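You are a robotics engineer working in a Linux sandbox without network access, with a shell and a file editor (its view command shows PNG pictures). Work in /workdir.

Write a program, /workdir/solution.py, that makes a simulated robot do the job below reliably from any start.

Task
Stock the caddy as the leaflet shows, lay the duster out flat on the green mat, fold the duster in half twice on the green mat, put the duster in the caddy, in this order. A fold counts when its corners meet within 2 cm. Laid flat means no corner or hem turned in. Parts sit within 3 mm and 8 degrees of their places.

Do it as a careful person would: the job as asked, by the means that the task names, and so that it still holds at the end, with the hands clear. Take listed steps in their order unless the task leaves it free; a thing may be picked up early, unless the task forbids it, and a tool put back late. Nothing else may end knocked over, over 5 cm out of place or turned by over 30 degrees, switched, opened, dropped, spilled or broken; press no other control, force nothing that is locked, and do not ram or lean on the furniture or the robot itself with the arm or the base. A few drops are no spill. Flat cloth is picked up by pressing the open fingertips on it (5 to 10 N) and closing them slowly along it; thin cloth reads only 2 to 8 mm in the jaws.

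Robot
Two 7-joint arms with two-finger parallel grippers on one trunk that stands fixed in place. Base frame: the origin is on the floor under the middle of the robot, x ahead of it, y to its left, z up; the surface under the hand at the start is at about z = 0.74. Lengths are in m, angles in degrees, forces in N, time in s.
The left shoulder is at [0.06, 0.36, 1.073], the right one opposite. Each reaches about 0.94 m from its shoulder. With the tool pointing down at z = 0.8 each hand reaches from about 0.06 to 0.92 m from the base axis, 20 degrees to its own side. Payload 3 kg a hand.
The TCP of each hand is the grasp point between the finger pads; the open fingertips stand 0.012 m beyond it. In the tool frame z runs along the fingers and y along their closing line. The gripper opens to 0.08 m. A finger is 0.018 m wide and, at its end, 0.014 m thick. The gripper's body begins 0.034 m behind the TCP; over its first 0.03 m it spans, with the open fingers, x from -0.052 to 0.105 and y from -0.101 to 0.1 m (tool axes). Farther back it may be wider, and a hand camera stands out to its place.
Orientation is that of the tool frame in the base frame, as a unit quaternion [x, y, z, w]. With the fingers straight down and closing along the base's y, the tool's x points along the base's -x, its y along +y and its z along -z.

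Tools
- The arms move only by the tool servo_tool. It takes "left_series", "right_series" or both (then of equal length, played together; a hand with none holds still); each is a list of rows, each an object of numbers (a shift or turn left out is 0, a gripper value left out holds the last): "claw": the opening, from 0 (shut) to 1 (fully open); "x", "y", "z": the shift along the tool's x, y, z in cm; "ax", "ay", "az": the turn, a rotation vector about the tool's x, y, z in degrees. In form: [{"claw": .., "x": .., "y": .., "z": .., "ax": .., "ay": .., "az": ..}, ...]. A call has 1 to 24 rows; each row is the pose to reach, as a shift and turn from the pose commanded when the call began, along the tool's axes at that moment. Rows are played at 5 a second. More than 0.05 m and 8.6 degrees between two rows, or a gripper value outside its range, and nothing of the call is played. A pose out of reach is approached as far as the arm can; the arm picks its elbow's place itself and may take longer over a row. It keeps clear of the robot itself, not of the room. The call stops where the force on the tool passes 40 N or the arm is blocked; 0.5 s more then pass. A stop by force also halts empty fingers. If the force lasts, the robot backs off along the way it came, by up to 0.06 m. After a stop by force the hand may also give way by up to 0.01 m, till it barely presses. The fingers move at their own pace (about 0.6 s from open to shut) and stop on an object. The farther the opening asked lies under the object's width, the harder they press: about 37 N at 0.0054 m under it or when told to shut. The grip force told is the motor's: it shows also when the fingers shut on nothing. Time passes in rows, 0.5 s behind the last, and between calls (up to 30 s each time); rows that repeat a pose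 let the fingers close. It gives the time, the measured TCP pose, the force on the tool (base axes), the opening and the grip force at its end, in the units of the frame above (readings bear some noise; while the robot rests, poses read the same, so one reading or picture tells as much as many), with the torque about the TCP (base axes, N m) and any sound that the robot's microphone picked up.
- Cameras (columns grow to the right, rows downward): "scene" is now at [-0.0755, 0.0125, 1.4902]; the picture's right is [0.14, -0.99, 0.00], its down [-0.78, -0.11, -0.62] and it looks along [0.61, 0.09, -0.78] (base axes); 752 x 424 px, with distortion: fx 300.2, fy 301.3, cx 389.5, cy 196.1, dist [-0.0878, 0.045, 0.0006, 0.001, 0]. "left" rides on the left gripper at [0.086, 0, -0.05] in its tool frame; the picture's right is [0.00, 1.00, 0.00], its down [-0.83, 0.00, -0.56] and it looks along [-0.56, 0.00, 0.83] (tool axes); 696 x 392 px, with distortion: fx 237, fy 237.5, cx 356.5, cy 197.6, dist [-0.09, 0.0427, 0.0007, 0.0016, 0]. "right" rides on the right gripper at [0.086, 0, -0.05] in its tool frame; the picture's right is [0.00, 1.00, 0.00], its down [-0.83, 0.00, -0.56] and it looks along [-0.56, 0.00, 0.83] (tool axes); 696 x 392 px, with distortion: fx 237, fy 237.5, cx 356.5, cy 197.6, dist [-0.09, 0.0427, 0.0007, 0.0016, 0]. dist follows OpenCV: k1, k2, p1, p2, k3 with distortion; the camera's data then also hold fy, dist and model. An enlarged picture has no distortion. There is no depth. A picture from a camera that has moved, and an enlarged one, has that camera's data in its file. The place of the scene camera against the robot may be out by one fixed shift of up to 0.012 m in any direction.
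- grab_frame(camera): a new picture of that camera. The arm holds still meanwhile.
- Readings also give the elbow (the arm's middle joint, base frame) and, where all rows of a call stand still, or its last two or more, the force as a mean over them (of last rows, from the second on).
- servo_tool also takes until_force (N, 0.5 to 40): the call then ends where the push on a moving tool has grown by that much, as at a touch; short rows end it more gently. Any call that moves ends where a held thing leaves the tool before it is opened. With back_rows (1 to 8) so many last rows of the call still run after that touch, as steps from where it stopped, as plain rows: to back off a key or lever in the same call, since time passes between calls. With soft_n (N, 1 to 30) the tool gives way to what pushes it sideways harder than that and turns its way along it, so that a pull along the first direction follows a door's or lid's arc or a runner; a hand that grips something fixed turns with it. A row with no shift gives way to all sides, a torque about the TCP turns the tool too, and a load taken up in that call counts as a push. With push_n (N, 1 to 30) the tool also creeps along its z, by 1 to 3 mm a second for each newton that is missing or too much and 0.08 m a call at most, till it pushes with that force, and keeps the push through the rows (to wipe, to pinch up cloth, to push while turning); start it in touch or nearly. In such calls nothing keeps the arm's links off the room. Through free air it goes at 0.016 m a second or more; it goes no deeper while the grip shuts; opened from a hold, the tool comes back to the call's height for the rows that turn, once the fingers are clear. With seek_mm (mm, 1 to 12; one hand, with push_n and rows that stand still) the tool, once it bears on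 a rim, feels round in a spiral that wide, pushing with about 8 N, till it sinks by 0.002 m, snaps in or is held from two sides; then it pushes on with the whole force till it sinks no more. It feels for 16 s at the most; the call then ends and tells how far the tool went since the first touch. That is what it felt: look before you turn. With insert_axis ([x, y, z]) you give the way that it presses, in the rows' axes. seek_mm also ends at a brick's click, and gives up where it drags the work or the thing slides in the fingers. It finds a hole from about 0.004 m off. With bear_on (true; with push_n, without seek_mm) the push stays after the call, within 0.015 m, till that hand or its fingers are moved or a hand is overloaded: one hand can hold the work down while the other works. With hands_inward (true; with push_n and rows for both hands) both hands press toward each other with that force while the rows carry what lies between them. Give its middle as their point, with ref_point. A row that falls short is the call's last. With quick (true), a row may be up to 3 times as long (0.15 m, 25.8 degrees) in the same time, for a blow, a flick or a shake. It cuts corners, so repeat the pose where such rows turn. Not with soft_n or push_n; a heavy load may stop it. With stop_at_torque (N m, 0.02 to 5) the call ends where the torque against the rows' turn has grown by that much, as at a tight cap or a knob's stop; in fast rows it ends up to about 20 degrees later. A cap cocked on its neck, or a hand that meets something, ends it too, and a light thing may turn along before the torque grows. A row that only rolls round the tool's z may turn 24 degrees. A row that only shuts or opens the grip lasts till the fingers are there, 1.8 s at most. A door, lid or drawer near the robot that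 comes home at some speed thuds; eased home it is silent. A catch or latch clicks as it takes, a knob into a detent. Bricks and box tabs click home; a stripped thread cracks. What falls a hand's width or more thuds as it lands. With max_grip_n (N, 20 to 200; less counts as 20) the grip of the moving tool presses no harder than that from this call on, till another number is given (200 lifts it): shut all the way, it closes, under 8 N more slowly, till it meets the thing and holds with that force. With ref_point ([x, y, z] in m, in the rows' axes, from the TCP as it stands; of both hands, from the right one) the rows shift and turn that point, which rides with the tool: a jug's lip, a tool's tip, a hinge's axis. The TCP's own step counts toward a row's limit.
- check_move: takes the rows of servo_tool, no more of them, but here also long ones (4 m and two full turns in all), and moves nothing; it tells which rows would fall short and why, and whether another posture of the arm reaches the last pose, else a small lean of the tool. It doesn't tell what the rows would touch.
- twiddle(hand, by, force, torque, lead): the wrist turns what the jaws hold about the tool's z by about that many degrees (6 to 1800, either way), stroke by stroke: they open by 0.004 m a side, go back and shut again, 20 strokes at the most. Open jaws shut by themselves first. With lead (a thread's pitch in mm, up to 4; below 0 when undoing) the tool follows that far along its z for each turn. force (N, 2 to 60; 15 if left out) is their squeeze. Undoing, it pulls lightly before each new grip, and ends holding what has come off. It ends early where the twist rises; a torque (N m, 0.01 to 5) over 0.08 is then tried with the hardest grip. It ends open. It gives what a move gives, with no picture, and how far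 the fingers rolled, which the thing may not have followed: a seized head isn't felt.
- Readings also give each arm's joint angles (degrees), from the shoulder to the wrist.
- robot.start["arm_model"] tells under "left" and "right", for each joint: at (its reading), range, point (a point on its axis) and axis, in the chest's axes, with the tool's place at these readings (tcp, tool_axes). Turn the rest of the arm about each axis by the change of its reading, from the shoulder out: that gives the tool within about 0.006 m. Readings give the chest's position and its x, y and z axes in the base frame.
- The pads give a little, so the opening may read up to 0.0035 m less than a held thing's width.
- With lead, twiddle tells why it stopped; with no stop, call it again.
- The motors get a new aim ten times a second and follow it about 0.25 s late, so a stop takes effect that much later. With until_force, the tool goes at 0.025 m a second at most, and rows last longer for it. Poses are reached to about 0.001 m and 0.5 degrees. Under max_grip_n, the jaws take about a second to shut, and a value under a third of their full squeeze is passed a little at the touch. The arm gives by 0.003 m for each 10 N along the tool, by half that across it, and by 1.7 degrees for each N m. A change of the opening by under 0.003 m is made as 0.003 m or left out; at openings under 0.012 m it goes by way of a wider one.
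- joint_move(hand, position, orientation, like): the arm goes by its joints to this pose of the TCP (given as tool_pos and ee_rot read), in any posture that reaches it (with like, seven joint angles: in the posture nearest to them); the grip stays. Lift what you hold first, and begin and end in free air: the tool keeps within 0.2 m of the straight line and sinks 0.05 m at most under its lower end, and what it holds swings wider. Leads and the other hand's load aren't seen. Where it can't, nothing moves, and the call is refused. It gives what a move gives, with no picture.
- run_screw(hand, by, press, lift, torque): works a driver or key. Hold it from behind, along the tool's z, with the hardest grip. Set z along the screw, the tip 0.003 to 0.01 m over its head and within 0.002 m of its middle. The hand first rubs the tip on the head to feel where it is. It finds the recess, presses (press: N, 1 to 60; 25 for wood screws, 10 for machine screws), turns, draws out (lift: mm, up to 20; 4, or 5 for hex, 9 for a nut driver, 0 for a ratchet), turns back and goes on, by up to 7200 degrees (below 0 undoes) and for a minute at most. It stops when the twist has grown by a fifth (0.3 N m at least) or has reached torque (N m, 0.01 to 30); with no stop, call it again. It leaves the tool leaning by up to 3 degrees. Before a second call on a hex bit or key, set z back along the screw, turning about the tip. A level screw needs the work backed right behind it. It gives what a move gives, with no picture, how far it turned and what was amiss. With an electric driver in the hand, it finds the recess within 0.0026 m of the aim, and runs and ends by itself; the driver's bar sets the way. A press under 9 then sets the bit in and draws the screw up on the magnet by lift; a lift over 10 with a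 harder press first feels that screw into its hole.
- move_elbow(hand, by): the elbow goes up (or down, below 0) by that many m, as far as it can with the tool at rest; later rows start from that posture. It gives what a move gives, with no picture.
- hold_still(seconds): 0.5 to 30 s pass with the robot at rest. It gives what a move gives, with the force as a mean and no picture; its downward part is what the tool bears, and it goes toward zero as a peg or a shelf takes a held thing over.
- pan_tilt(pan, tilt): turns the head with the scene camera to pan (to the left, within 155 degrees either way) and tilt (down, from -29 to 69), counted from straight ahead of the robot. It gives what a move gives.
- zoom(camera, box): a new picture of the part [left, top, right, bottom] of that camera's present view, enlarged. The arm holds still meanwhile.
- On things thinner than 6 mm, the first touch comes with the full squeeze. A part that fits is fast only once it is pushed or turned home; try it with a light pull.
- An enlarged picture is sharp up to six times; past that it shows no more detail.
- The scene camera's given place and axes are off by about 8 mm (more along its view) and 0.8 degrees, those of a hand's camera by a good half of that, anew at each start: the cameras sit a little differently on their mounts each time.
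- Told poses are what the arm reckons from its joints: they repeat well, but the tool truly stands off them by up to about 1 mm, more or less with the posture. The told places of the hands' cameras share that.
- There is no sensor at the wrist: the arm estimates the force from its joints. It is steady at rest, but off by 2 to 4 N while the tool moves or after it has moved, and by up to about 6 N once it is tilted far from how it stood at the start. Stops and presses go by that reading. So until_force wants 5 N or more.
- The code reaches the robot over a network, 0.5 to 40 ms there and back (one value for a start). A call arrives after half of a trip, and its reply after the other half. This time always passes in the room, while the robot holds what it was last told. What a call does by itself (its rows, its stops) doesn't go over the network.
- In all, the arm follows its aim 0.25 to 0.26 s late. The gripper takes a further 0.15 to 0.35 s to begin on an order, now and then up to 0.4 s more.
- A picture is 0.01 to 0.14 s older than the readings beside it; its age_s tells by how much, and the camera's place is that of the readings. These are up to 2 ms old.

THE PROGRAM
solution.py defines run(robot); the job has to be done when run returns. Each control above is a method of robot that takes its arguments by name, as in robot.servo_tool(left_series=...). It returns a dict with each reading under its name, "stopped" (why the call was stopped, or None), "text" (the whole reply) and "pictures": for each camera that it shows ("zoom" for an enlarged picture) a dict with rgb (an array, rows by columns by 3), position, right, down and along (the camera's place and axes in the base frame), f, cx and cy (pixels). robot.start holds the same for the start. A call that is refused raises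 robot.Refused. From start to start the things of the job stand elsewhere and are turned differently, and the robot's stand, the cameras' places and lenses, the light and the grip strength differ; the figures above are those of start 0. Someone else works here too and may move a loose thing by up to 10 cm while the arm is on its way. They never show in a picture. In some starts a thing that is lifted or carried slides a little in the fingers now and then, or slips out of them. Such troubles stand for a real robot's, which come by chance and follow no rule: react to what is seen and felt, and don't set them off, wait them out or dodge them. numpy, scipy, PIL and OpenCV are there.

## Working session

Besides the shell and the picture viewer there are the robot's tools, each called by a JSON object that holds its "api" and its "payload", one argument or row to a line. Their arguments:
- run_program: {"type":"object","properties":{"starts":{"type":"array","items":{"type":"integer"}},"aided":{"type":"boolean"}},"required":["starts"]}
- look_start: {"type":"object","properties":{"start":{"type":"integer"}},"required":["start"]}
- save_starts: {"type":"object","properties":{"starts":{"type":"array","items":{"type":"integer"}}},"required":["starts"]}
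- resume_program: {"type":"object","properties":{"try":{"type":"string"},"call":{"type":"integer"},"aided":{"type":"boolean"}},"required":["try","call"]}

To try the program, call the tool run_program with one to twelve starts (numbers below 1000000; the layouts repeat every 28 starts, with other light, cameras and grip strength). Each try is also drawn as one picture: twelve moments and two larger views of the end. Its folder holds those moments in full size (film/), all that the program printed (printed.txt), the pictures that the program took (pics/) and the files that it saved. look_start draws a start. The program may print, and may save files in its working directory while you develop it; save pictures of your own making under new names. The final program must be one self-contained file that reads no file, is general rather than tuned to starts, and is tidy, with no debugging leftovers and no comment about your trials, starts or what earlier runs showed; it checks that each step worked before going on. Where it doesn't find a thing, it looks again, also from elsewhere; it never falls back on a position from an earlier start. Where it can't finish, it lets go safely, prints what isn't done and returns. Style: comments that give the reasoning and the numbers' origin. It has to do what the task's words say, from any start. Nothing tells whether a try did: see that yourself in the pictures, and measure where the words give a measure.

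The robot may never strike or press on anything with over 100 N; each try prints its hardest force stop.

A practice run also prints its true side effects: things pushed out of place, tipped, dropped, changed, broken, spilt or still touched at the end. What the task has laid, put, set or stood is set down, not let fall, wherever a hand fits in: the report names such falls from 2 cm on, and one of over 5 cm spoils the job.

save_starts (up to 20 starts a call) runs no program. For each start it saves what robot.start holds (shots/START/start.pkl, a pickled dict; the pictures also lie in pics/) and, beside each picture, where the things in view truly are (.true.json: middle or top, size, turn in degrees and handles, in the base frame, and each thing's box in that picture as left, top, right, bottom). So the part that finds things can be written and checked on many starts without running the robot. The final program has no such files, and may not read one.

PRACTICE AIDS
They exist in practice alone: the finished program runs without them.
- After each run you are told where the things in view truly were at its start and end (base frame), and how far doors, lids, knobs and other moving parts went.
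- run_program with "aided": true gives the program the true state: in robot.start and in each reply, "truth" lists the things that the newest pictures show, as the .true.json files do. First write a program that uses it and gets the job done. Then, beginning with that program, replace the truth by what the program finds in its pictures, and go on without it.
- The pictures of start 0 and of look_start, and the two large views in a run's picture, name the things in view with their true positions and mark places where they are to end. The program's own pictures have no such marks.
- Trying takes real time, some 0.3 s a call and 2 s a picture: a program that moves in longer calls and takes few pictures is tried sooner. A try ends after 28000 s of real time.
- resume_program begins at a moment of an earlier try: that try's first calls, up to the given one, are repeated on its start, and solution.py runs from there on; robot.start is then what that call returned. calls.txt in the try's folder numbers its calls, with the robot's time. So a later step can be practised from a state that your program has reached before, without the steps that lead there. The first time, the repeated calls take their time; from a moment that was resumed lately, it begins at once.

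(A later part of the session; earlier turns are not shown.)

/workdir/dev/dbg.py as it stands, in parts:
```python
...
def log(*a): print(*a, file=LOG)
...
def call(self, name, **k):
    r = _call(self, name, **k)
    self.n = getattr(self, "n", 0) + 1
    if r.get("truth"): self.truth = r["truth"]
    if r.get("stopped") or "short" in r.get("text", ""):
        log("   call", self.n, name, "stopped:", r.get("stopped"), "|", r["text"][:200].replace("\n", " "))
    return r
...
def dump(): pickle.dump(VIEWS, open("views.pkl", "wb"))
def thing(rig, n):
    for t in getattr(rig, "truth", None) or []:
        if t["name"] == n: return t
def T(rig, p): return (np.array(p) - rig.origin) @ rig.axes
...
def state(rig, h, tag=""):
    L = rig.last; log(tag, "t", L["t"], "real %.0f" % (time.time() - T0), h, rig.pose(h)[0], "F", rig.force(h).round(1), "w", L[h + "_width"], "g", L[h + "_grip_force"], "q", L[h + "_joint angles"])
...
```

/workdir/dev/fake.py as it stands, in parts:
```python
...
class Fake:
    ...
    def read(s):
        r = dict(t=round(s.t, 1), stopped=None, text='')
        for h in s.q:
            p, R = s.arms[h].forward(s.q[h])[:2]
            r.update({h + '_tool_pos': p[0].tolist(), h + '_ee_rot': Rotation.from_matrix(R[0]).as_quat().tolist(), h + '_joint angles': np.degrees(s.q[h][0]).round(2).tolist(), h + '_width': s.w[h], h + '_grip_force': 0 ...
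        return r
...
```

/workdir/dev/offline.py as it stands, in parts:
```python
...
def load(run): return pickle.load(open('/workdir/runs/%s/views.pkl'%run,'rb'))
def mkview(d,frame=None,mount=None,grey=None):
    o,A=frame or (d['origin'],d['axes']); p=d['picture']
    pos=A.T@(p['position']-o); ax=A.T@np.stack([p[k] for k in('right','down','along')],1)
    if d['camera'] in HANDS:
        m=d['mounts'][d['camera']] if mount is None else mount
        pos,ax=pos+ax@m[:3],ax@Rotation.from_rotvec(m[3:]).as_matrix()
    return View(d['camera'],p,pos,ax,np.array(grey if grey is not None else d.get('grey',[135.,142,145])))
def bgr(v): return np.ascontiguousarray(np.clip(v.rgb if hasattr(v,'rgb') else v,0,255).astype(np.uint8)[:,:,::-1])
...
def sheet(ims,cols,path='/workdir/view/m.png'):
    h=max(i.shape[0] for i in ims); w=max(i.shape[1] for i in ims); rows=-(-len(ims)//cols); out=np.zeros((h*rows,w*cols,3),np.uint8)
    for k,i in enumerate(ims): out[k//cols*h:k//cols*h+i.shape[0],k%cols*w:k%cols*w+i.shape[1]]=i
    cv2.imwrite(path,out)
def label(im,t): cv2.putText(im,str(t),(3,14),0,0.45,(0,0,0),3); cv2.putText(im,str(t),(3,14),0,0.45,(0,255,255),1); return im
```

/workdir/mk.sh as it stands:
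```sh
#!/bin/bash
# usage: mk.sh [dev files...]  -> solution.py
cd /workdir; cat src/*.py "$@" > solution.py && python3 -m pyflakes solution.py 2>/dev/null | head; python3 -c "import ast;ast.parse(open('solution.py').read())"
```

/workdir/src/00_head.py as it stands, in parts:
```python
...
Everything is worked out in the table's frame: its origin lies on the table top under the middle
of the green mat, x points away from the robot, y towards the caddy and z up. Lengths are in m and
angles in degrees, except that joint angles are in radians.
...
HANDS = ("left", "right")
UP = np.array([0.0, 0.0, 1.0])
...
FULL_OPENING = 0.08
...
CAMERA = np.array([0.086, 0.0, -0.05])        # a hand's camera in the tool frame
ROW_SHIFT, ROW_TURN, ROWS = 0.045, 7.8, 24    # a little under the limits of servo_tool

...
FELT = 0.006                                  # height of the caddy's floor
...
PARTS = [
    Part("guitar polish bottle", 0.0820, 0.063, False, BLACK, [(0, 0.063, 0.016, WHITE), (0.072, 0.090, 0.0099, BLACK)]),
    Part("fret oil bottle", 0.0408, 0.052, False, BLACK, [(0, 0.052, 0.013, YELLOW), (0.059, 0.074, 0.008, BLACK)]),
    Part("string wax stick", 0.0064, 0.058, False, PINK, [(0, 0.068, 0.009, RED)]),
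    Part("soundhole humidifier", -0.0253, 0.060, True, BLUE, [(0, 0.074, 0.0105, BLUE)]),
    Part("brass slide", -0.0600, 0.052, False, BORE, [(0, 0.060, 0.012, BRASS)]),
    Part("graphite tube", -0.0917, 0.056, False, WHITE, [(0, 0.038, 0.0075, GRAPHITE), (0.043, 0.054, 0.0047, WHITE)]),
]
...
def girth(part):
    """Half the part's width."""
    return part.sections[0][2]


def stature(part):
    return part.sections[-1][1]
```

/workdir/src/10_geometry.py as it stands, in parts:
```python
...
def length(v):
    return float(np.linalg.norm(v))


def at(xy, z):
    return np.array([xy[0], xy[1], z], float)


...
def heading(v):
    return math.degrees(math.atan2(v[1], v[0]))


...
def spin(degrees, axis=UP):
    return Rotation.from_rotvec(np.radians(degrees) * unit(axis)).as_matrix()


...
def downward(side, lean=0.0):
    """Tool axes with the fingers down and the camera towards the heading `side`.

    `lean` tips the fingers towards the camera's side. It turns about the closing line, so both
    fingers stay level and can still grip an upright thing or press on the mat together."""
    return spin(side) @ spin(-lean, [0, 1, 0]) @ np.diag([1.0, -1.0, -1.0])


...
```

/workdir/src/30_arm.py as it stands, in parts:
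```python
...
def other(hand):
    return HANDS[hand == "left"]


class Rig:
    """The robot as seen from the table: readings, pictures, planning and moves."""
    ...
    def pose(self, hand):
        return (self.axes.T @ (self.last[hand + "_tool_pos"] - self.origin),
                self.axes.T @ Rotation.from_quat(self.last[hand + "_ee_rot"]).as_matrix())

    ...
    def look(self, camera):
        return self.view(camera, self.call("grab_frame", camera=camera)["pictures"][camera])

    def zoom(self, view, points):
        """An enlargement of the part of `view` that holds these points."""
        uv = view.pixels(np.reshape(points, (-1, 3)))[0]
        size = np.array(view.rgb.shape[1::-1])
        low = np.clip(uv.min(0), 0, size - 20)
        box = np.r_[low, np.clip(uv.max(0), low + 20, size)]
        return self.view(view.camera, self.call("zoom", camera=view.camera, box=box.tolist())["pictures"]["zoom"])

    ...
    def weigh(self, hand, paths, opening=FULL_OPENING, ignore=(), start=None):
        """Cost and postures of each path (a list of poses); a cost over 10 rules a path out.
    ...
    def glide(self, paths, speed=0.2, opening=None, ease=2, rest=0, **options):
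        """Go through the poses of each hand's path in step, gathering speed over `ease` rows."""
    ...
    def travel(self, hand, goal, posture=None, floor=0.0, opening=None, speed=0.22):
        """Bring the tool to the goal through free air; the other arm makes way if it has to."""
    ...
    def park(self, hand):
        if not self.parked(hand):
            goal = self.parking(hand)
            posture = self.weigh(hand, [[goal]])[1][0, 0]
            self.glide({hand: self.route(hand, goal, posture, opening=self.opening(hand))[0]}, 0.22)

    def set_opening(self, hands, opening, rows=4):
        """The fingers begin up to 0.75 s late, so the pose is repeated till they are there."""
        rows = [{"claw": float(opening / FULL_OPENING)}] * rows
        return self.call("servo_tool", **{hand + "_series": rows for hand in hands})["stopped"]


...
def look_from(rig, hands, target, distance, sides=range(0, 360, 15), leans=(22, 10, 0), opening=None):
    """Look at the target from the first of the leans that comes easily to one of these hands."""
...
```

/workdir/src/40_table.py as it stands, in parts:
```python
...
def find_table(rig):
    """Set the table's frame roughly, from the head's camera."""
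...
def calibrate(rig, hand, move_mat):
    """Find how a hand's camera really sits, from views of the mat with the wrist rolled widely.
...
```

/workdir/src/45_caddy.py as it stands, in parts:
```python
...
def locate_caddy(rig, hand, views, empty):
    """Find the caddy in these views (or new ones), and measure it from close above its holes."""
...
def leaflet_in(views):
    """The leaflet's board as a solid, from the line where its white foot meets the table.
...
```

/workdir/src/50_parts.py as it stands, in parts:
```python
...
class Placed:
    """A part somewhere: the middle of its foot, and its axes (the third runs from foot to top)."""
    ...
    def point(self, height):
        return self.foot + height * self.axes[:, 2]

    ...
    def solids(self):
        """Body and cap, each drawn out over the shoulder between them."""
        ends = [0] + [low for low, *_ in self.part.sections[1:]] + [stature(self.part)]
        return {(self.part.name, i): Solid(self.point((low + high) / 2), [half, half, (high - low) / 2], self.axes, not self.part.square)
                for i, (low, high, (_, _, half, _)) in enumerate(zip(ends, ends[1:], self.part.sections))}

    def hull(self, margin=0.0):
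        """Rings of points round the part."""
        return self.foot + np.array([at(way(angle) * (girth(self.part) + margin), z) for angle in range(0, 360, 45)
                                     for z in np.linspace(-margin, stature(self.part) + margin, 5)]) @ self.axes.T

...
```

View /workdir/view/m.png

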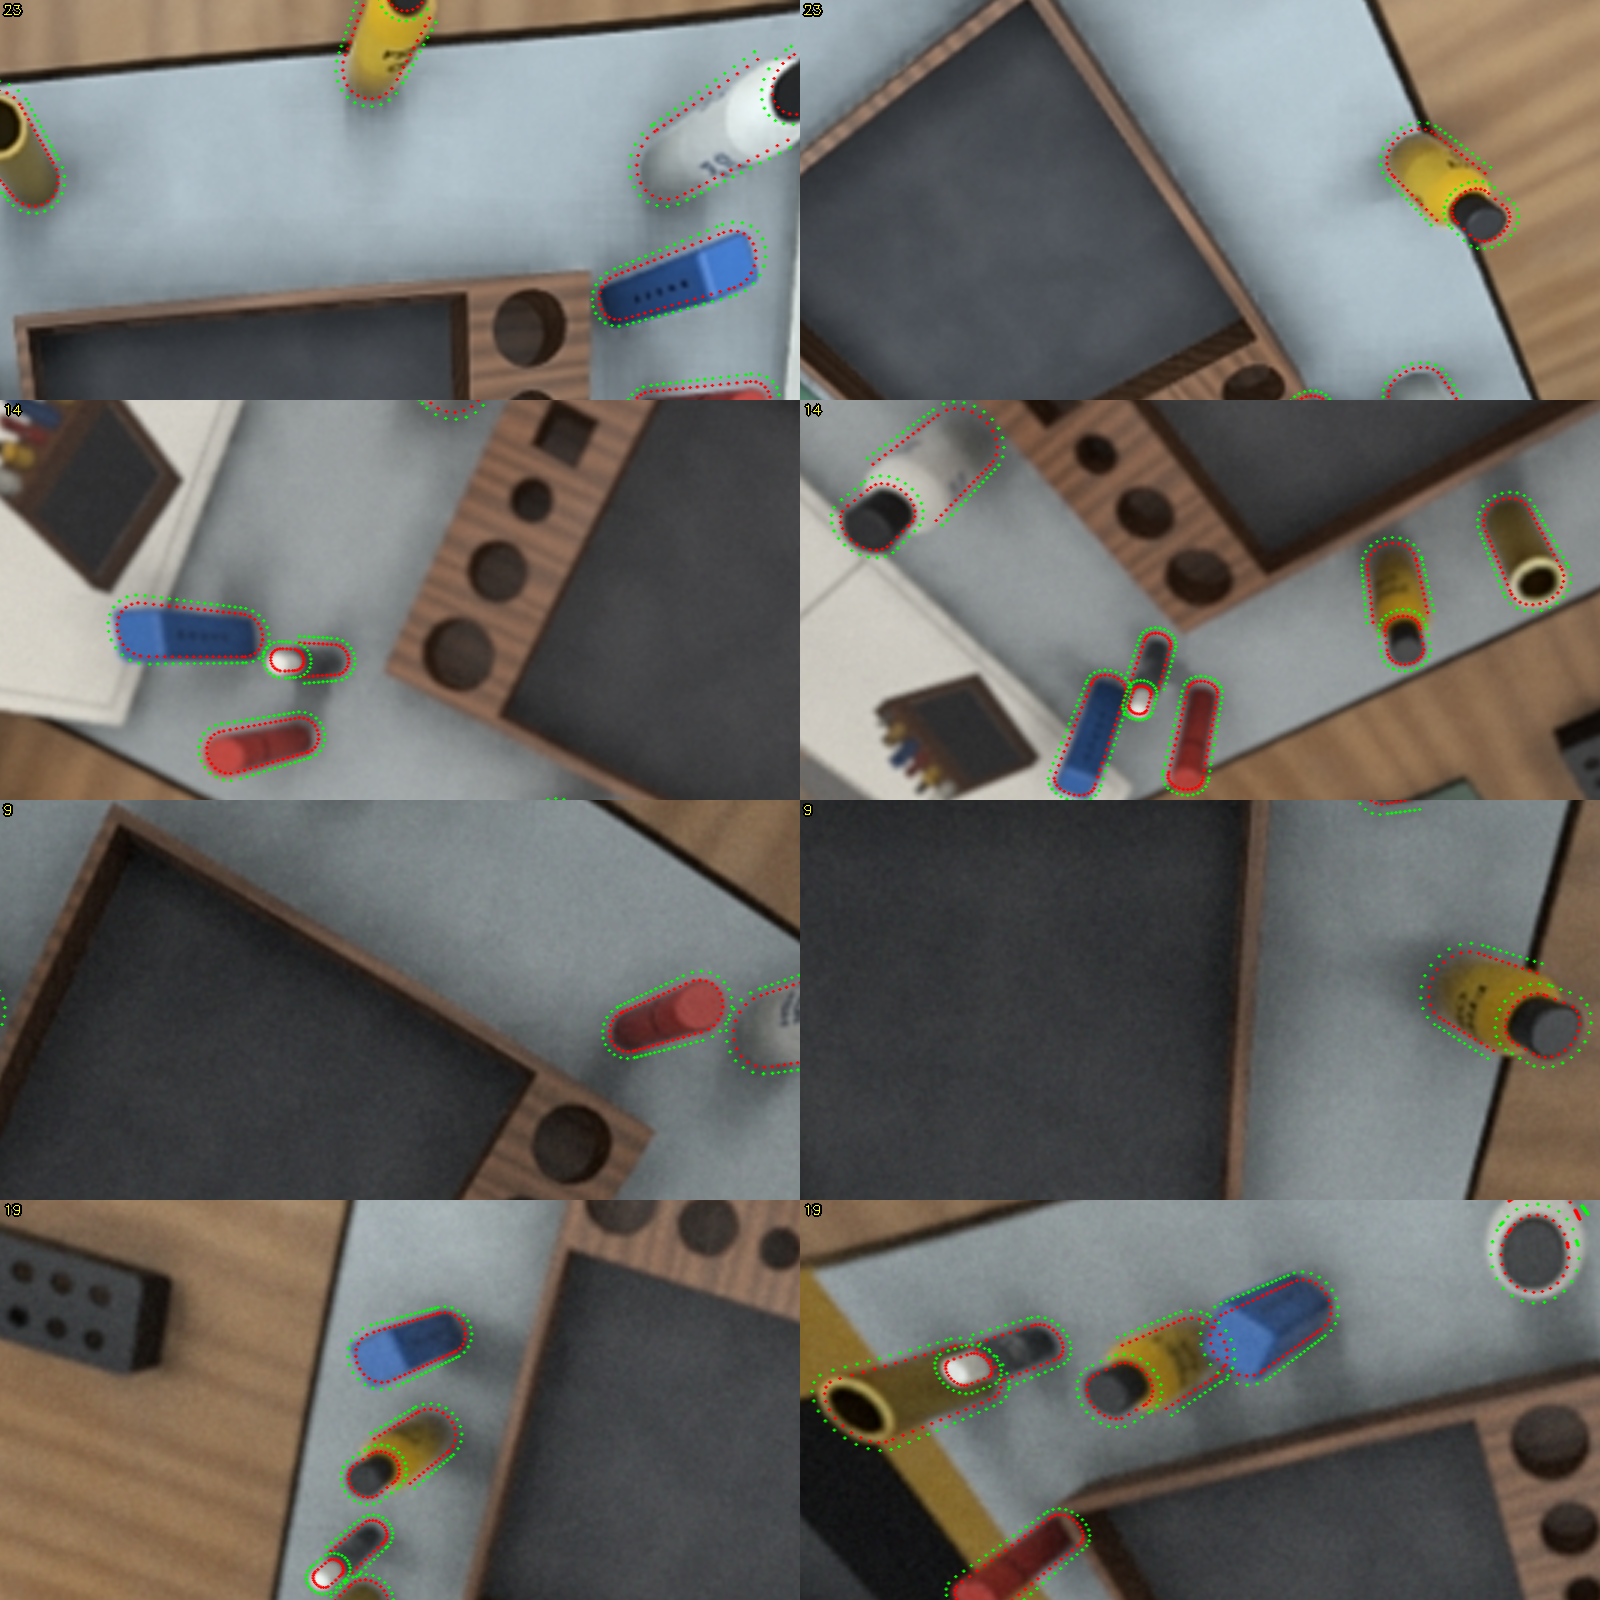

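```bash
cd /workdir && cat > src/55_stock.py <<'EOF'


# ------------------------------------------------------------------------ stocking the caddy

class Stocking:
    """Puts the parts in their holes one after the other, and keeps track of where they all are."""

    def __init__(self, rig, hand, views):
        self.rig, self.hand, self.views = rig, hand, views
        self.caddy, self.places, self.seated = None, {}, []

    def note(self, placed):
        self.places[placed.part.name] = placed
        self.rig.solids.update(placed.solids())

    def forget(self, part):
        self.places.pop(part.name, None)
        for i in range(len(part.sections)):
            self.rig.solids.pop((part.name, i), None)

    def empty(self):
        return [part for part in PARTS if part not in self.seated]

    def survey(self):
        """Look over the caddy's half of the table from three sides, since parts hide each other."""
        rig, wide, self.views = self.rig, [], []
        field = [[x, y, z] for x in (-0.18, 0.25) for y in (0.23, 0.53) for z in (0, 0.09)]
        for side in (-90, 180, 90):
            wide.append(look_from(rig, [self.hand], [0.035, 0.38, 0.02], 0.42, side + np.arange(-30, 31, 15), (0, 10), FULL_OPENING))
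            self.views.append(rig.zoom(wide[-1], field))
        rig.solids["leaflet"] = leaflet_in(wide) or rig.solids["leaflet"]
        self.caddy = locate_caddy(rig, self.hand, wide, self.empty())[0]
        for part in self.empty():
            self.note(self.find(part))
        rig.solids.pop("unseen", None)

    def plan(self, placed):
        """The tool's axes for taking the part and for putting it in, and the postures above both."""
        rig, part, best = self.rig, placed.part, None
        hole = at(self.caddy.hole(part), FELT + part.grip)
        grip = placed.point(part.grip)
        own = [(part.name, i) for i in range(2)]
        takes = heading(placed.axes[:, 0]) + np.arange(0, 360, 90 if part.square else 15)
        # The camera goes on the side of the empty holes, from where it sees into the hole.
        puts = self.caddy.turn + np.arange(-180, 1, 90 if part.square else 15)
        for lean in (0, -10, 10, -18, 18):
            take, q_take = rig.weigh(self.hand, [[(grip + rise * UP, downward(side, lean)) for rise in (0.07, 0.015, 0)] for side in takes],
                                     self.gape(part), own + ["caddy"])
            put, q_put = rig.weigh(self.hand, [[(hole + rise * UP, downward(side, lean)) for rise in (0.05, 0.015, 0)] for side in puts],
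                                   self.gape(part, 0.004), own + ["caddy"])
            cost = take[:, None] + put + 0.2 * np.abs(q_take[:, None, 0, 6] - q_put[:, 0, 6]) + 0.04 * abs(lean)
            cost += 20 * ((take[:, None] > 10) + (put > 10))
            i, j = np.unravel_index(np.argmin(cost), cost.shape)
            if best is None or cost[i, j] < best[0]:
                best = cost[i, j], downward(takes[i], lean), q_take[i, 0], downward(puts[j], lean), q_put[j, 0]
        return best

    @staticmethod
    def gape(part, room=0.007):
        return 2 * (girth(part) + room)
EOF
cat > dev/s3.py <<'EOF'
def true_placed(rig, part):
    t = TRUTH[part.name]; c = T(rig, t["centre"])
    return Placed(part, c - stature(part) / 2 * UP, spin(t["yaw"] - heading(rig.axes[:, 0])))
TRUTH = {}
_c2 = Rig.call
def call2(self, name, **k):
    r = _c2(self, name, **k)
    for t in r.get("truth") or []:
        if t["name"] in TRUTH and "centre" in t and "centre" in TRUTH[t["name"]] and length(np.subtract(t["centre"], TRUTH[t["name"]]["centre"])) > 0.004:
            log("      moved", t["name"], TRUTH[t["name"]]["centre"], "->", t["centre"], t.get("tilt"), "t", self.last["t"])
        if t["name"] in ("duster", "graphite tube", "brass slide", "fret oil bottle", "string wax stick", "guitar polish bottle", "soundhole humidifier"): TRUTH[t["name"]] = t
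    return r
Rig.call = call2
Stocking.find = lambda self, part: true_placed(self.rig, part)
def run(robot):
    rig = Rig(robot)
    try:
        for t in robot.start["truth"]: TRUTH[t["name"]] = t
        find_table(rig)
        hand = min(HANDS, key=lambda h: length(rig.arms[h].shoulder[:2] - [0.05, 0.33]))
        rig.park(other(hand))
        views = calibrate(rig, hand, True); log("fine", rig.origin, heading(rig.axes[:, 0]), rig.mounts[hand], thing(rig, "green mat")); state(rig, hand)
        s = Stocking(rig, hand, views); rig.tag = "survey"; s.survey(); log("caddy", s.caddy.middle, s.caddy.turn)
        for part in PARTS:
            for _ in range(3):
                placed = true_placed(rig, part); s.note(placed)
                cost, R, q, R2, q2 = s.plan(placed); log(part.name, "cost %.1f" % cost, "sides", round(heading(R[:, 0])), round(heading(R2[:, 0])), "lean", round(np.degrees(np.arcsin(R[2, 0]))))
                rig.travel(hand, (placed.point(stature(part) + 0.045), R), q, opening=s.gape(part)); rig.tag = "hover " + part.name
                v = rig.look(hand); rig.zoom(v, placed.hull(0.012))
                if length(true_placed(rig, part).foot - placed.foot) < 0.004: break
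            s.forget(part)
            rig.glide({hand: [(placed.point(part.grip), R)]}, 0.1)
            rig.set_opening([hand], 0, 5); state(rig, hand, "  shut")
            p, Rn = rig.pose(hand); rig.loads[hand] = (placed.hull() - p) @ Rn
            hole = s.caddy.hole(part)
            rig.glide({hand: [(p + 0.055 * UP, R)]}, 0.15)
            rig.travel(hand, (hole + (0.02 + part.grip) * UP, R2), q2); state(rig, hand, "  over"); rig.tag = "held " + part.name
            v = rig.look(hand); rig.zoom(v, np.r_[Placed(part, hole + 0.02 * UP).hull(0.012), [hole + [x, y, 0] for x in (-0.035, 0.035) for y in (-0.06, 0.03)]])
            t = TRUTH[part.name]; p = rig.pose(hand)[0]; off = T(rig, t["centre"]) - (p + (stature(part) / 2 - part.grip) * UP); log("  in hand", off * 1000, "tilt", t["tilt"])
            if length(off) > 0.02: log("LOST"); rig.loads[hand] = np.zeros((0, 3)); rig.look(hand); look_from(rig, [hand], [0.035, 0.33, 0.02], 0.42); log(TRUTH[part.name]); continue
            rig.glide({hand: [(hole + (0.004 + part.grip) * UP, R2)]}, 0.1)
            stop = rig.glide({hand: [(at(hole, part.grip), R2)]}, 0.015, ease=1, until_force=7); state(rig, hand, "  down"); log("  foot z %.4f" % (rig.pose(hand)[0][2] - part.grip), stop)
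            if rig.pose(hand)[0][2] - part.grip > 0.02:
                r = rig.call("servo_tool", **{hand + "_series": [{}] * 3}, push_n=8, seek_mm=5, insert_axis=(-R2.T @ UP).tolist()); log(r["text"][:600]); state(rig, hand, "  seek"); log("  foot z %.4f" % (rig.pose(hand)[0][2] - part.grip))
            rig.set_opening([hand], s.gape(part, 0.004), 5); rig.loads[hand] = np.zeros((0, 3))
            rig.glide({hand: [(at(rig.pose(hand)[0], FELT + stature(part) + 0.045), R2)]}, 0.15); rig.tag = "seated " + part.name
            rig.look(hand); log("  seated", (T(rig, TRUTH[part.name]["centre"]) - at(hole, stature(part) / 2)) * 1000, TRUTH[part.name]["tilt"])
            s.seated.append(part); s.note(Placed(part, at(hole, FELT), spin(s.caddy.turn)))
    finally:
        dump()
EOF
./mk.sh dev/dbg.py dev/s3.py
```

```text
(no output)
```

{"api": "run_program", "payload": {
  "starts": [0,4,14,19],
  "aided": true
}}

```text
start 0: the program ran to its end; ended at 186 s after 109 calls; force stops 0; side effects: none; picture: runs/023_start0/film.png
truly, at the start (base frame, m): graphite tube middle [0.495, 0.454, 0.767], turned -4.0 degrees; brass slide middle [0.368, 0.49, 0.77], turned 4.0 degrees; fret oil bottle middle [0.646, 0.491, 0.777], turned -171.0 degrees; string wax stick middle [0.29, 0.421, 0.774], turned -73.0 degrees; guitar polish bottle middle [0.616, 0.416, 0.785], turned 46.0 degrees; soundhole humidifier middle [0.541, 0.492, 0.777], turned 73.0 degrees; duster middle [0.69, -0.06, 0.756], its own corners [[0.599, -0.012, 0.75], [0.599, -0.071, 0.744], [0.789, -0.057, 0.741], [0.726, 0.032, 0.745]], 31% lying open; green mat top [0.437, 0.017, 0.742], turned 90.0 degrees; caddy top [0.422, 0.323, 0.746], turned 90.0 degrees; burnt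 valve middle [0.585, -0.322, 0.829], turned -90.0 degrees; thumb nut middle [0.585, -0.36, 0.886], turned -90.0 degrees; retainer bar middle [0.585, -0.36, 0.874], turned -90.0 degrees; pickup cover middle [0.417, 0.668, 0.751], turned -90.0 degrees; amplifier chassis middle [0.62, -0.36, 0.815], turned -90.0 degrees; burnt valve middle [0.585, -0.398, 0.829], turned -90.0 degrees; black coil middle [0.389, 0.968, 0.746], turned -90.0 degrees
truly, at the end (base frame, m): graphite tube middle [0.543, 0.229, 0.773], turned -29.0 degrees; brass slide middle [0.544, 0.26, 0.776], turned -29.0 degrees; fret oil bottle middle [0.545, 0.36, 0.783], turned -118.0 degrees; string wax stick middle [0.545, 0.326, 0.78], turned -12.0 degrees; guitar polish bottle middle [0.546, 0.401, 0.791], turned 50.0 degrees; soundhole humidifier middle [0.544, 0.295, 0.783], turned -90.0 degrees; duster middle [0.69, -0.06, 0.756], its own corners [[0.599, -0.012, 0.75], [0.599, -0.071, 0.744], [0.789, -0.057, 0.741], [0.726, 0.032, 0.745]], 31% lying open; green mat top [0.437, 0.017, 0.742], turned 90.0 degrees; caddy top [0.42, 0.321, 0.746], turned 89.0 degrees; caddy middle [0.445, 0.321, 0.755], turned -91.0 degrees; leaflet middle [0.787, 0.287, 0.873], turned -90.0 degrees; scrap tray middle [0.487, -0.635, 0.756], turned -90.0 degrees; small pickup ring middle [0.487, -0.85, 0.757], turned 0.0 degrees

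start 4: the program ran to its end; ended at 180 s after 107 calls; force stops 0; side effects: none; picture: runs/023_start4/film.png
truly, at the start (base frame, m): graphite tube middle [0.631, 0.032, 0.767], turned -47.0 degrees; brass slide middle [0.606, -0.001, 0.77], turned -146.0 degrees; fret oil bottle middle [0.832, -0.066, 0.777], turned 44.0 degrees; string wax stick middle [0.717, 0.066, 0.774], turned -88.0 degrees; guitar polish bottle middle [0.793, 0.003, 0.785], turned 98.0 degrees; soundhole humidifier middle [0.817, -0.27, 0.777], turned 14.0 degrees; duster middle [0.606, -0.615, 0.755], its own corners [[0.597, -0.523, 0.741], [0.53, -0.555, 0.751], [0.644, -0.711, 0.741], [0.686, -0.566, 0.743]], 35% lying open; green mat top [0.462, -0.368, 0.742], turned 45.0 degrees; caddy top [0.668, -0.141, 0.746], turned 45.0 degrees; caddy middle [0.686, -0.158, 0.755], turned -135.0 degrees; pickup cover middle [0.909, 0.107, 0.751], turned -135.0 degrees; burnt valve middle [0.327, -0.712, 0.829], turned -135.0 degrees; thumb nut middle [0.301, -0.739, 0.886], turned -135.0 degrees; retainer bar middle [0.3, -0.739, 0.874], turned -135.0 degrees; pole piece middle [0.984, -0.002, 0.76], turned -135.0 degrees; pole piece middle [1.007, 0.021, 0.76], turned -135.0 degrees
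truly, at the end (base frame, m): graphite tube middle [0.694, -0.176, 0.773], turned -69.0 degrees; brass slide middle [0.71, -0.273, 0.776], turned -169.0 degrees; fret oil bottle middle [0.781, -0.204, 0.783], turned 30.0 degrees; string wax stick middle [0.758, -0.228, 0.78], turned -101.0 degrees; guitar polish bottle middle [0.811, -0.175, 0.791], turned 89.0 degrees; soundhole humidifier middle [0.734, -0.25, 0.783], turned -46.0 degrees; duster middle [0.606, -0.615, 0.755], its own corners [[0.597, -0.523, 0.741], [0.53, -0.555, 0.751], [0.644, -0.711, 0.741], [0.686, -0.566, 0.743]], 35% lying open; green mat top [0.462, -0.368, 0.742], turned 45.0 degrees; caddy top [0.665, -0.142, 0.746], turned 44.0 degrees; caddy middle [0.683, -0.16, 0.755], turned -136.0 degrees

start 14: the program ran to its end; ended at 215 s after 109 calls; force stops 0; side effects: none; picture: runs/023_start14/film.png
truly, at the start (base frame, m): graphite tube middle [0.66, 0.592, 0.767], turned -173.0 degrees; brass slide middle [0.458, 0.623, 0.77], turned -165.0 degrees; fret oil bottle middle [0.521, 0.616, 0.777], turned 9.0 degrees; string wax stick middle [0.66, 0.635, 0.774], turned -116.0 degrees; guitar polish bottle middle [0.664, 0.446, 0.785], turned -166.0 degrees; soundhole humidifier middle [0.707, 0.603, 0.777], turned 29.0 degrees; duster middle [0.775, 0.093, 0.754], its own corners [[0.725, 0.155, 0.741], [0.673, 0.104, 0.752], [0.881, 0.059, 0.741], [0.804, 0.184, 0.742]], 36% lying open; green mat top [0.487, 0.167, 0.742], turned 90.0 degrees; caddy top [0.472, 0.473, 0.746], turned 90.0 degrees; thumb nut middle [0.635, -0.21, 0.886], turned -90.0 degrees; burnt valve middle [0.635, -0.172, 0.829], turned -90.0 degrees; retainer bar middle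 [0.635, -0.21, 0.874], turned -90.0 degrees; burnt valve middle [0.635, -0.248, 0.829], turned -90.0 degrees; pickup cover middle [0.467, 0.818, 0.751], turned -90.0 degrees; amplifier chassis middle [0.67, -0.21, 0.815], turned -90.0 degrees
truly, at the end (base frame, m): graphite tube middle [0.592, 0.382, 0.773], turned 17.0 degrees; brass slide middle [0.459, 0.624, 0.77], turned -161.0 degrees; fret oil bottle middle [0.591, 0.514, 0.783], turned 150.0 degrees; string wax stick middle [0.601, 0.485, 0.804], turned -120.0 degrees; guitar polish bottle middle [0.591, 0.555, 0.791], turned -147.0 degrees; soundhole humidifier middle [0.592, 0.448, 0.783], turned 91.0 degrees; duster middle [0.775, 0.093, 0.754], its own corners [[0.725, 0.155, 0.741], [0.673, 0.104, 0.752], [0.881, 0.059, 0.741], [0.804, 0.184, 0.742]], 36% lying open; green mat top [0.487, 0.167, 0.742], turned 90.0 degrees; caddy top [0.467, 0.471, 0.746], turned 91.0 degrees; caddy middle [0.492, 0.472, 0.755], turned -89.0 degrees; leaflet middle [0.841, 0.46, 0.873], turned -90.0 degrees; pole piece middle [0.597, 0.794, 0.76], turned -90.0 degrees

start 19: the program ran to its end; ended at 186 s after 106 calls; force stops 0; side effects: none; picture: runs/023_start19/film.png
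truly, at the start (base frame, m): graphite tube middle [0.336, 0.491, 0.767], turned 106.0 degrees; brass slide middle [0.295, 0.487, 0.77], turned -102.0 degrees; fret oil bottle middle [0.402, 0.472, 0.777], turned -80.0 degrees; string wax stick middle [0.291, 0.407, 0.774], turned 44.0 degrees; guitar polish bottle middle [0.559, 0.482, 0.785], turned -117.0 degrees; soundhole humidifier middle [0.456, 0.477, 0.777], turned -139.0 degrees; duster middle [0.705, -0.035, 0.756], its own corners [[0.654, 0.038, 0.741], [0.603, -0.033, 0.747], [0.806, -0.081, 0.741], [0.785, 0.028, 0.742]], 30% lying open; green mat top [0.437, 0.017, 0.742], turned 90.0 degrees; caddy top [0.422, 0.323, 0.746], turned 90.0 degrees; caddy middle [0.447, 0.323, 0.755], turned -90.0 degrees; thumb nut middle [0.585, -0.36, 0.886], turned -90.0 degrees; burnt valve middle [0.585, -0.322, 0.829], turned -90.0 degrees; retainer bar middle [0.585, -0.36, 0.874], turned -90.0 degrees; leaflet middle [0.737, 0.294, 0.873], turned -85.0 degrees; pickup cover middle [0.417, 0.668, 0.751], turned -90.0 degrees; pole piece middle [0.547, 0.644, 0.76], turned -90.0 degrees
truly, at the end (base frame, m): graphite tube middle [0.541, 0.228, 0.773], turned 172.0 degrees; brass slide middle [0.541, 0.26, 0.776], turned -90.0 degrees; fret oil bottle middle [0.543, 0.36, 0.783], turned 22.0 degrees; string wax stick middle [0.542, 0.326, 0.78], turned 104.0 degrees; guitar polish bottle middle [0.544, 0.402, 0.791], turned -119.0 degrees; soundhole humidifier middle [0.542, 0.295, 0.783], turned -1.0 degrees; duster middle [0.705, -0.035, 0.756], its own corners [[0.654, 0.038, 0.741], [0.603, -0.033, 0.747], [0.806, -0.081, 0.741], [0.785, 0.028, 0.742]], 30% lying open; green mat top [0.437, 0.017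, 0.742], turned 90.0 degrees; caddy top [0.418, 0.321, 0.746], turned 89.0 degrees; caddy middle [0.443, 0.321, 0.755], turned -91.0 degrees; leaflet middle [0.737, 0.294, 0.873], turned -85.0 degrees; scrap tray middle [0.487, -0.635, 0.756], turned -90.0 degrees; small pickup ring middle [0.487, -0.85, 0.757], turned 0.0 degrees
```

```bash
cd /workdir && for n in 0 4 14 19; do echo == $n; grep -v "^fine" runs/023_start$n/log.txt | sed -e 's/ q \[.*//' -e 's/real [0-9]* //' | cut -c1-190 | grep -v "  over\|  shut"; done | head -150
```

```text
== 0
      moved burnt valve [0.585, -0.398, 0.829] -> [0.585, -0.322, 0.829] 0 t 14.9
      moved burnt valve [0.585, -0.398, 0.829] -> [0.585, -0.322, 0.829] 0 t 14.9
      moved burnt valve [0.585, -0.398, 0.829] -> [0.585, -0.322, 0.829] 0 t 17.9
      moved burnt valve [0.585, -0.398, 0.829] -> [0.585, -0.322, 0.829] 0 t 17.9
 t 20.9 left [-0.0272  0.0951  0.2845] F [-0.8 -0.9  1.1] w 0.0799 g 0.1
caddy [0.0114 0.3056] -0.04507367587267926
guitar polish bottle cost 0.0 sides -164 -165 lean 0
      moved guitar polish bottle [0.616, 0.416, 0.785] -> [0.616, 0.416, 0.84] 0 t 42.1
      moved guitar polish bottle [0.616, 0.416, 0.84] -> [0.546, 0.405, 0.835] 0 t 43.8
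  in hand [0.0002 0.1    0.6   ] tilt 0
      moved guitar polish bottle [0.546, 0.405, 0.835] -> [0.546, 0.405, 0.82] 0 t 45.2
   call 30 servo_tool stopped: stopped in row 12 (left hand): the force on the tool changed by as much as was asked; the commanded pose now lies on the row's line, as far along as the tool g
      moved guitar polish bottle [0.546, 0.405, 0.82] -> [0.546, 0.405, 0.791] 0 t 48.0
  down t 48.0 left [0.1115 0.3874 0.0686] F [-0.2 -0.5  0.3] w 0.0307 g 36.5
  foot z 0.0056 stopped in row 12 (left hand): the force on the tool changed by as much as was asked; the commanded pose now lies on the row's line, as far along as the tool got
  seated [0.3005 0.9346 6.    ] 0
fret oil bottle cost 13.5 sides -156 -105 lean -10
      moved fret oil bottle [0.646, 0.492, 0.777] -> [0.645, 0.492, 0.831] 0 t 58.5
      moved fret oil bottle [0.645, 0.492, 0.831] -> [0.546, 0.362, 0.826] 0 t 61.8
  in hand [ 0.3985 -0.9007 -1.5   ] tilt 0
      moved fret oil bottle [0.546, 0.362, 0.826] -> [0.546, 0.363, 0.81] 0 t 63.0
   call 44 servo_tool stopped: stopped in row 11 (left hand): the force on the tool changed by as much as was asked; the commanded pose now lies on the row's line, as far along as the tool g
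      moved fret oil bottle [0.546, 0.363, 0.81] -> [0.547, 0.363, 0.783] 0 t 65.7
  down t 65.7 left [0.1121 0.347  0.06  ] F [ 0.5 -1.3  0.4] w 0.0246 g 37.2
  foot z 0.0080 stopped in row 11 (left hand): the force on the tool changed by as much as was asked; the commanded pose now lies on the row's line, as far along as the tool got
  seated [0.261  0.1347 6.    ] 0
string wax stick cost 13.9 sides -163 -105 lean 18
      moved string wax stick [0.29, 0.422, 0.774] -> [0.29, 0.422, 0.829] 0 t 77.4
      moved string wax stick [0.29, 0.422, 0.829] -> [0.547, 0.327, 0.824] 1 t 80.8
  in hand [ 0.5995 -0.301   0.1   ] tilt 1
      moved string wax stick [0.547, 0.327, 0.824] -> [0.546, 0.328, 0.808] 0 t 82.0
   call 58 servo_tool stopped: stopped in row 4 (left hand): the force on the tool changed by as much as was asked; the commanded pose now lies on the row's line, as far along as the tool go
      moved string wax stick [0.546, 0.328, 0.808] -> [0.546, 0.328, 0.804] 0 t 83.4
  down t 83.4 left [0.1117 0.3122 0.0874] F [-1.5  0.3 -1.2] w 0.0172 g 36.9
  foot z 0.0294 stopped in row 4 (left hand): the force on the tool changed by as much as was asked; the commanded pose now lies on the row's line, as far along as the tool got
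      moved fret oil bottle [0.546, 0.363, 0.783] -> [0.548, 0.359, 0.783] 0 t 102.7
      moved string wax stick [0.546, 0.328, 0.804] -> [0.548, 0.324, 0.78] 1 t 102.7
      moved guitar polish bottle [0.546, 0.404, 0.791] -> [0.548, 0.4, 0.791] 1 t 102.7
t: 102.7
left_tool_pos: [0.5474, 0.3239, 0.8027]
left_ee_rot: [-0.61, 0.778, -0.094, -0.116]
left_ft_force: [2.4, 6.4, 6.6]
left_mean force: [-1.17, 0.65, 5.86]
left_moment: [0.06, -0.12, -0.04]
left_width: 0.0172
left_grip_force: 37.2
left_joint angles: [16.7, 22.7, -14.1, 133.6, 41.9, 34.7, 42.7]
left_elbow: [0.253, 0.323, 1.3342]
right_tool_pos: [0.2304, -0.7228, 1.0995]
right_ee_rot: [0.537, 0.844, -0.002, 0.0]
right_ft_force: [-2.2, -0.4, -0.4]
right_mean force: [-2.54, -0.76, -0.8]
right_moment: [0.11, -0.18, 0.19]
right_width: 0.0799
right_grip_force: 0.0
right_joint angles: [-26.1, -33
  seek t 102.7 left [0.113  0.3074 0.0627] F [2.4 6.4 6.6] w 0.0172 g 37.2
  foot z 0.0047
  seated [ 2.2214 -4.4687  6.    ] 0
soundhole humidifier cost 1.7 sides 73 -90 lean 0
      moved soundhole humidifier [0.541, 0.492, 0.777] -> [0.541, 0.492, 0.833] 0 t 117.9
      moved soundhole humidifier [0.541, 0.492, 0.833] -> [0.552, 0.331, 0.906] 0 t 123.3
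      moved soundhole humidifier [0.552, 0.331, 0.906] -> [0.547, 0.298, 0.827] 0 t 125.4
  in hand [ 0.5014  0.7991 -1.    ] tilt 0
      moved soundhole humidifier [0.547, 0.298, 0.826] -> [0.546, 0.298, 0.811] 0 t 126.6
   call 75 servo_tool stopped: stopped in row 4 (left hand): the force on the tool changed by as much as was asked; the commanded pose now lies on the row's line, as far along as the tool go
      moved soundhole humidifier [0.546, 0.298, 0.811] -> [0.546, 0.297, 0.807] 0 t 127.9
  down t 127.9 left [0.1108 0.2801 0.0903] F [-1.4 -0.4  0.8] w 0.0204 g 36.8
  foot z 0.0303 stopped in row 4 (left hand): the force on the tool changed by as much as was asked; the commanded pose now lies on the row's line, as far along as the tool got
   call 76 servo_tool stopped: stopped in row 3 (left hand): it sank and bears again, or is held from two sides; the commanded pose is now the measured one | t: 135.6 left_tool_pos: [0.5465,
      moved soundhole humidifier [0.546, 0.297, 0.807] -> [0.547, 0.294, 0.783] 0 t 135.6
t: 135.6
left_tool_pos: [0.5465, 0.2927, 0.8064]
left_ee_rot: [0.709, -0.705, -0.002, 0.001]
left_ft_force: [-1.6, 0.8, 0.3]
left_mean force: [-1.29, 0.09, 5.54]
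left_moment: [-0.23, -0.19, 0.0]
left_width: 0.0204
left_grip_force: 37.6
left_joint angles: [14.1, 20.4, -5.4, 138.2, 5.0, 21.8, 94.6]
left_elbow: [0.243, 0.322, 1.3409]
right_tool_pos: [0.2305, -0.7228, 1.0995]
right_ee_rot: [0.537, 0.844, -0.002, 0.0]
right_ft_force: [-1.2, -0.8, -1.4]
right_mean force: [-1.08, -1.14, -1.74]
right_moment: [-0.04, 0.11, 0.21]
right_width: 0.0799
right_grip_force: 0.1
right_joint angles: [-26.1, -33.
  seek t 135.6 left [0.112  0.2762 0.0664] F [-1.6  0.8  0.3] w 0.0204 g 37.6
  foot z 0.0064
  seated [ 1.195 -2.767  6.   ] 0
brass slide cost 3.8 sides -71 -105 lean 0
      moved brass slide [0.369, 0.491, 0.77] -> [0.369, 0.491, 0.826] 0 t 146.8
      moved brass slide [0.369, 0.491, 0.826] -> [0.546, 0.263, 0.82] 0 t 150.0
  in hand [0.4019 1.0993 1.7   ] tilt 0
      moved brass slide [0.546, 0.263, 0.82] -> [0.547, 0.263, 0.805] 0 t 151.2
   call 90 servo_tool stopped: stopped in row 5 (left hand): the force on the tool changed by as much as was asked; the commanded pose now lies on the row's line, as far along as the tool go
      moved brass slide [0.547, 0.263, 0.805] -> [0.547, 0.263, 0.8] 0 t 152.7
  down t 152.7 left [0.1122 0.2461 0.081 ] F [-1.7  0.4 -0.6] w 0.0235 g 37.1
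  foot z 0.0290 stopped in row 5 (left hand): the force on the tool changed by as much as was asked; the commanded pose now lies on the row's line, as far along as the tool got
   call 91 servo_tool stopped: stopped in row 3 (left hand): it sank and bears again, or is held from two sides; the commanded pose is now the measured one | t: 161.1 left_tool_pos: [0.5439,
      moved brass slide [0.547, 0.263, 0.8] -> [0.545, 0.26, 0.776] 0 t 161.1
t: 161.1
left_tool_pos: [0.5439, 0.2595, 0.797]
left_ee_rot: [-0.61, 0.792, -0.001, -0.003]
left_ft_force: [-0.4, -0.4, -0.5]
left_mean force: [-0.85, -0.13, 5.01]
left_moment: [-0.08, -0.14, 0.09]
left_width: 0.0235
left_grip_force: 37.1
left_joint angles: [18.8, 22.2, -6.1, 137.4, 7.5, 20.8, 81.4]
left_elbow: [0.2481, 0.3051, 1.3349]
right_tool_pos: [0.2303, -0.723, 1.0996]
right_ee_rot: [0.537, 0.844, -0.002, 0.0]
right_ft_force: [-1.7, 0.2, -0.3]
right_mean force: [-1.44, 0.59, -0.51]
right_moment: [-0.06, -0.08, 0.13]
right_width: 0.0799
right_grip_force: 0.0
right_joint angles: [-26.2, -
  seek t 161.1 left [0.1094 0.243  0.057 ] F [-0.4 -0.4 -0.5] w 0.0235 g 37.1
  foot z 0.0050
  seated [-1.8358 -2.0618  6.    ] 0
graphite tube cost 5.1 sides -94 -90 lean 10
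      moved graphite tube [0.495, 0.454, 0.767] -> [0.495, 0.454, 0.822] 1 t 171.9
      moved graphite tube [0.495, 0.454, 0.822] -> [0.546, 0.231, 0.818] 1 t 174.7
  in hand [-0.4985  0.9009 -0.1   ] tilt 1
      moved graphite tube [0.546, 0.231, 0.818] -> [0.546, 0.231, 0.799] 1 t 175.9
   call 105 servo_tool stopped: stopped in row 3 (left hand): the force on the tool changed by as much as was asked; the commanded pose now lies on the row's line, as far along as the tool g
  down t 177.0 left [0.1107 0.2137 0.0864] F [-0.9 -1.   0.9] w 0.0083 g 37.3
  foot z 0.0304 stopped in row 3 (left hand): the force on the tool changed by as much as was asked; the commanded pose now lies on the row's line, as far along as the tool got
   call 106 servo_tool stopped: stopped in row 3 (left hand): it sank and bears again, or is held from two sides; the commanded pose is now the measured one | t: 182.6 left_tool_pos: [0.5432
      moved graphite tube [0.546, 0.231, 0.797] -> [0.544, 0.229, 0.773] 1 t 182.6
t: 182.6
left_tool_pos: [0.5432, 0.2285, 0.8025]
left_ee_rot: [0.706, -0.702, 0.064, 0.068]
left_ft_force: [-0.1, -1.0, 0.6]
left_mean force: [-1.28, -1.15, 5.42]
left_moment: [-0.09, 0.02, 0.14]
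left_width: 0.0083
left_grip_force: 37.1
left_joint angles: [14.0, 21.8, 1.4, 136.5, 28.0, 21.3, 79.5]
left_elbow: [0.2479, 0.3109, 1.3359]
right_tool_pos: [0.2303, -0.723, 1.0996]
right_ee_rot: [0.537, 0.844, -0.002, 0.0]
right_ft_force: [-1.3, 0.7, -0.3]
right_mean force: [-1.43, 0.61, -0.39]
right_moment: [-0.07, 0.09, 0.12]
```

```bash
cd /workdir; for n in 4 14 19; do echo == $n; grep -E "cost|in hand|foot z|seated|LOST|^caddy" runs/023_start$n/log.txt | cut -c1-70 | tr '\n' '|' | sed 's/stopped in row[^|]*//g; s/|\([a-z]\)/\n\1/g'; echo; done; grep -E "brass" runs/023_start14/log.txt | cut -c1-200; grep -E "graphite" runs/023_start4/log.txt | cut -c1-200
cat > dev/t8.py <<'EOF'
exec(open('/workdir/dev/offline.py').read())
D=load('023_start0'); ims=[]
for d in D:
    if d['tag'].startswith('held'): ims.append(label(cv2.resize(bgr(mkview(d)),None,fx=0.6,fy=0.6,interpolation=cv2.INTER_AREA),d['tag']))
sheet(ims,4)
EOF
python3 dev/t8.py
```

```text
== 4
caddy [0.01   0.3066] -0.015158656011342305
guitar polish bottle cost 0.4 sides -142 -150 lean -10|  in hand [-0.1408 -0.2831  1.5   ] tilt 1|  foot z 0.0051 |  seated [-1.411  0.192  6.   ] 0
fret oil bottle cost 3.9 sides -91 -105 lean -18|  in hand [-1.5527 -1.4174  1.2   ] tilt 1|  foot z 0.0053 |  seated [-0.6046 -1.74    6.    ] 0
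string wax stick cost 1.5 sides -73 -90 lean 0|  in hand [-0.2823 -0.2834  0.4   ] tilt 1|  foot z 0.0291 |  foot z 0.0034|  seated [ 1.6055 -6.2264  6.    ] 0
soundhole humidifier cost 1.8 sides -31 -90 lean 10|  in hand [-0.0706 -0.0709  0.4   ] tilt 0|  foot z 0.0299 |  foot z 0.0059|  seated [ 0.9719 -6.3476  6.    ] 0
brass slide cost 2.3 sides -71 -90 lean -10|  in hand [-0.5642 -0.7083  0.1   ] tilt 0|  foot z 0.0299 |  foot z 0.0045|  seated [-2.4863 -4.8888  6.    ] 0
graphite tube cost 1.9 sides -62 -90 lean 10|  in hand [-82.4786  83.5526 -44.3   ] tilt 0|LOST|
== 14
caddy [0.0101 0.3059] -0.11565824553629382
guitar polish bottle cost 0.0 sides 164 180 lean 0|  in hand [ 0.6    -0.1999  0.4   ] tilt 1|  foot z 0.0279 |  foot z 0.0052|  seated [-8.2108 -0.4217  6.    ] 0
fret oil bottle cost 7.4 sides 129 -90 lean -10|  in hand [0.4    0.0001 1.    ] tilt 0|  foot z 0.0295 |  foot z 0.0055|  seated [-7.1222 -0.2217  6.    ] 0
string wax stick cost 2.7 sides -86 -90 lean 0|  in hand [0.4    0.2001 0.8   ] tilt 1|  foot z 0.0295 |  foot z 0.0295|  seated [ 2.9511  5.1796 30.    ] 0
soundhole humidifier cost 10.0 sides -151 -90 lean 0|  in hand [-0.0999 -0.7    -0.8   ] tilt 0|  foot z 0.0304 |  foot z 0.0065|  seated [-5.98   -0.1217  6.    ] 0
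brass slide cost 2.7 sides -60 -90 lean 0|  in hand [-139.2279  210.5816  -50.2   ] tilt 0|LOST
graphite tube cost 1.9 sides 52 -120 lean -10|  in hand [-0.2999 -0.7    -0.1   ] tilt 0|  foot z 0.0297 |  foot z 0.0058|  seated [-5.8373  0.2782  6.    ] 0|
== 19
caddy [0.009 0.306] -0.043143303822290355
guitar polish bottle cost 0.0 sides -147 -150 lean 0|  in hand [ 0.0001 -0.6     0.6   ] tilt 1|  foot z 0.0055 |  seated [-0.7748 -0.853   6.    ] 0
fret oil bottle cost 9.1 sides 145 -105 lean -10|  in hand [ 0.3005 -1.9999 -1.1   ] tilt 0|  foot z 0.0066 |  seated [-0.734 -1.653  6.   ] 0
string wax stick cost 14.5 sides -166 -105 lean 18|  in hand [ 0.3002 -0.8999  0.8   ] tilt 0|  foot z 0.0056 |  seated [-0.7004 -0.253   6.    ] 0
soundhole humidifier cost 1.3 sides 131 -90 lean 10|  in hand [ 0.0005 -2.3    -0.2   ] tilt 0|  foot z 0.0223 |  foot z 0.0053|  seated [ 0.3323 -6.5528  6.    ] 0
brass slide cost 10.3 sides -147 -135 lean 18|  in hand [-0.2997 -1.1001  0.9   ] tilt 0|  foot z 0.0291 |  foot z 0.0107|  seated [-5.6341 -3.8542  6.    ] 0
graphite tube cost 2.4 sides -149 -90 lean 10|  in hand [-0.4999 -0.5001  0.6   ] tilt 1|  foot z 0.0299 |  foot z 0.0045|  seated [-5.6028 -4.1542  6.    ] 0|
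brass slide cost 2.7 sides -60 -90 lean 0
{'name': 'brass slide', 'centre': [0.459, 0.624, 0.77], 'size': [0.024, 0.024, 0.06], 'yaw': -161.0, 'tilt': 0, 'foot_top_z': [0.74, 0.8]}
graphite tube cost 1.9 sides -62 -90 lean 10
      moved graphite tube [0.631, 0.032, 0.767] -> [0.631, 0.032, 0.823] 1 t 173.3
      moved graphite tube [0.631, 0.032, 0.823] -> [0.694, -0.176, 0.773] 0 t 175.8
{'name': 'graphite tube', 'centre': [0.694, -0.176, 0.773], 'size': [0.015, 0.015, 0.054], 'yaw': -69.0, 'tilt': 0, 'foot_top_z': [0.746, 0.8]}
```

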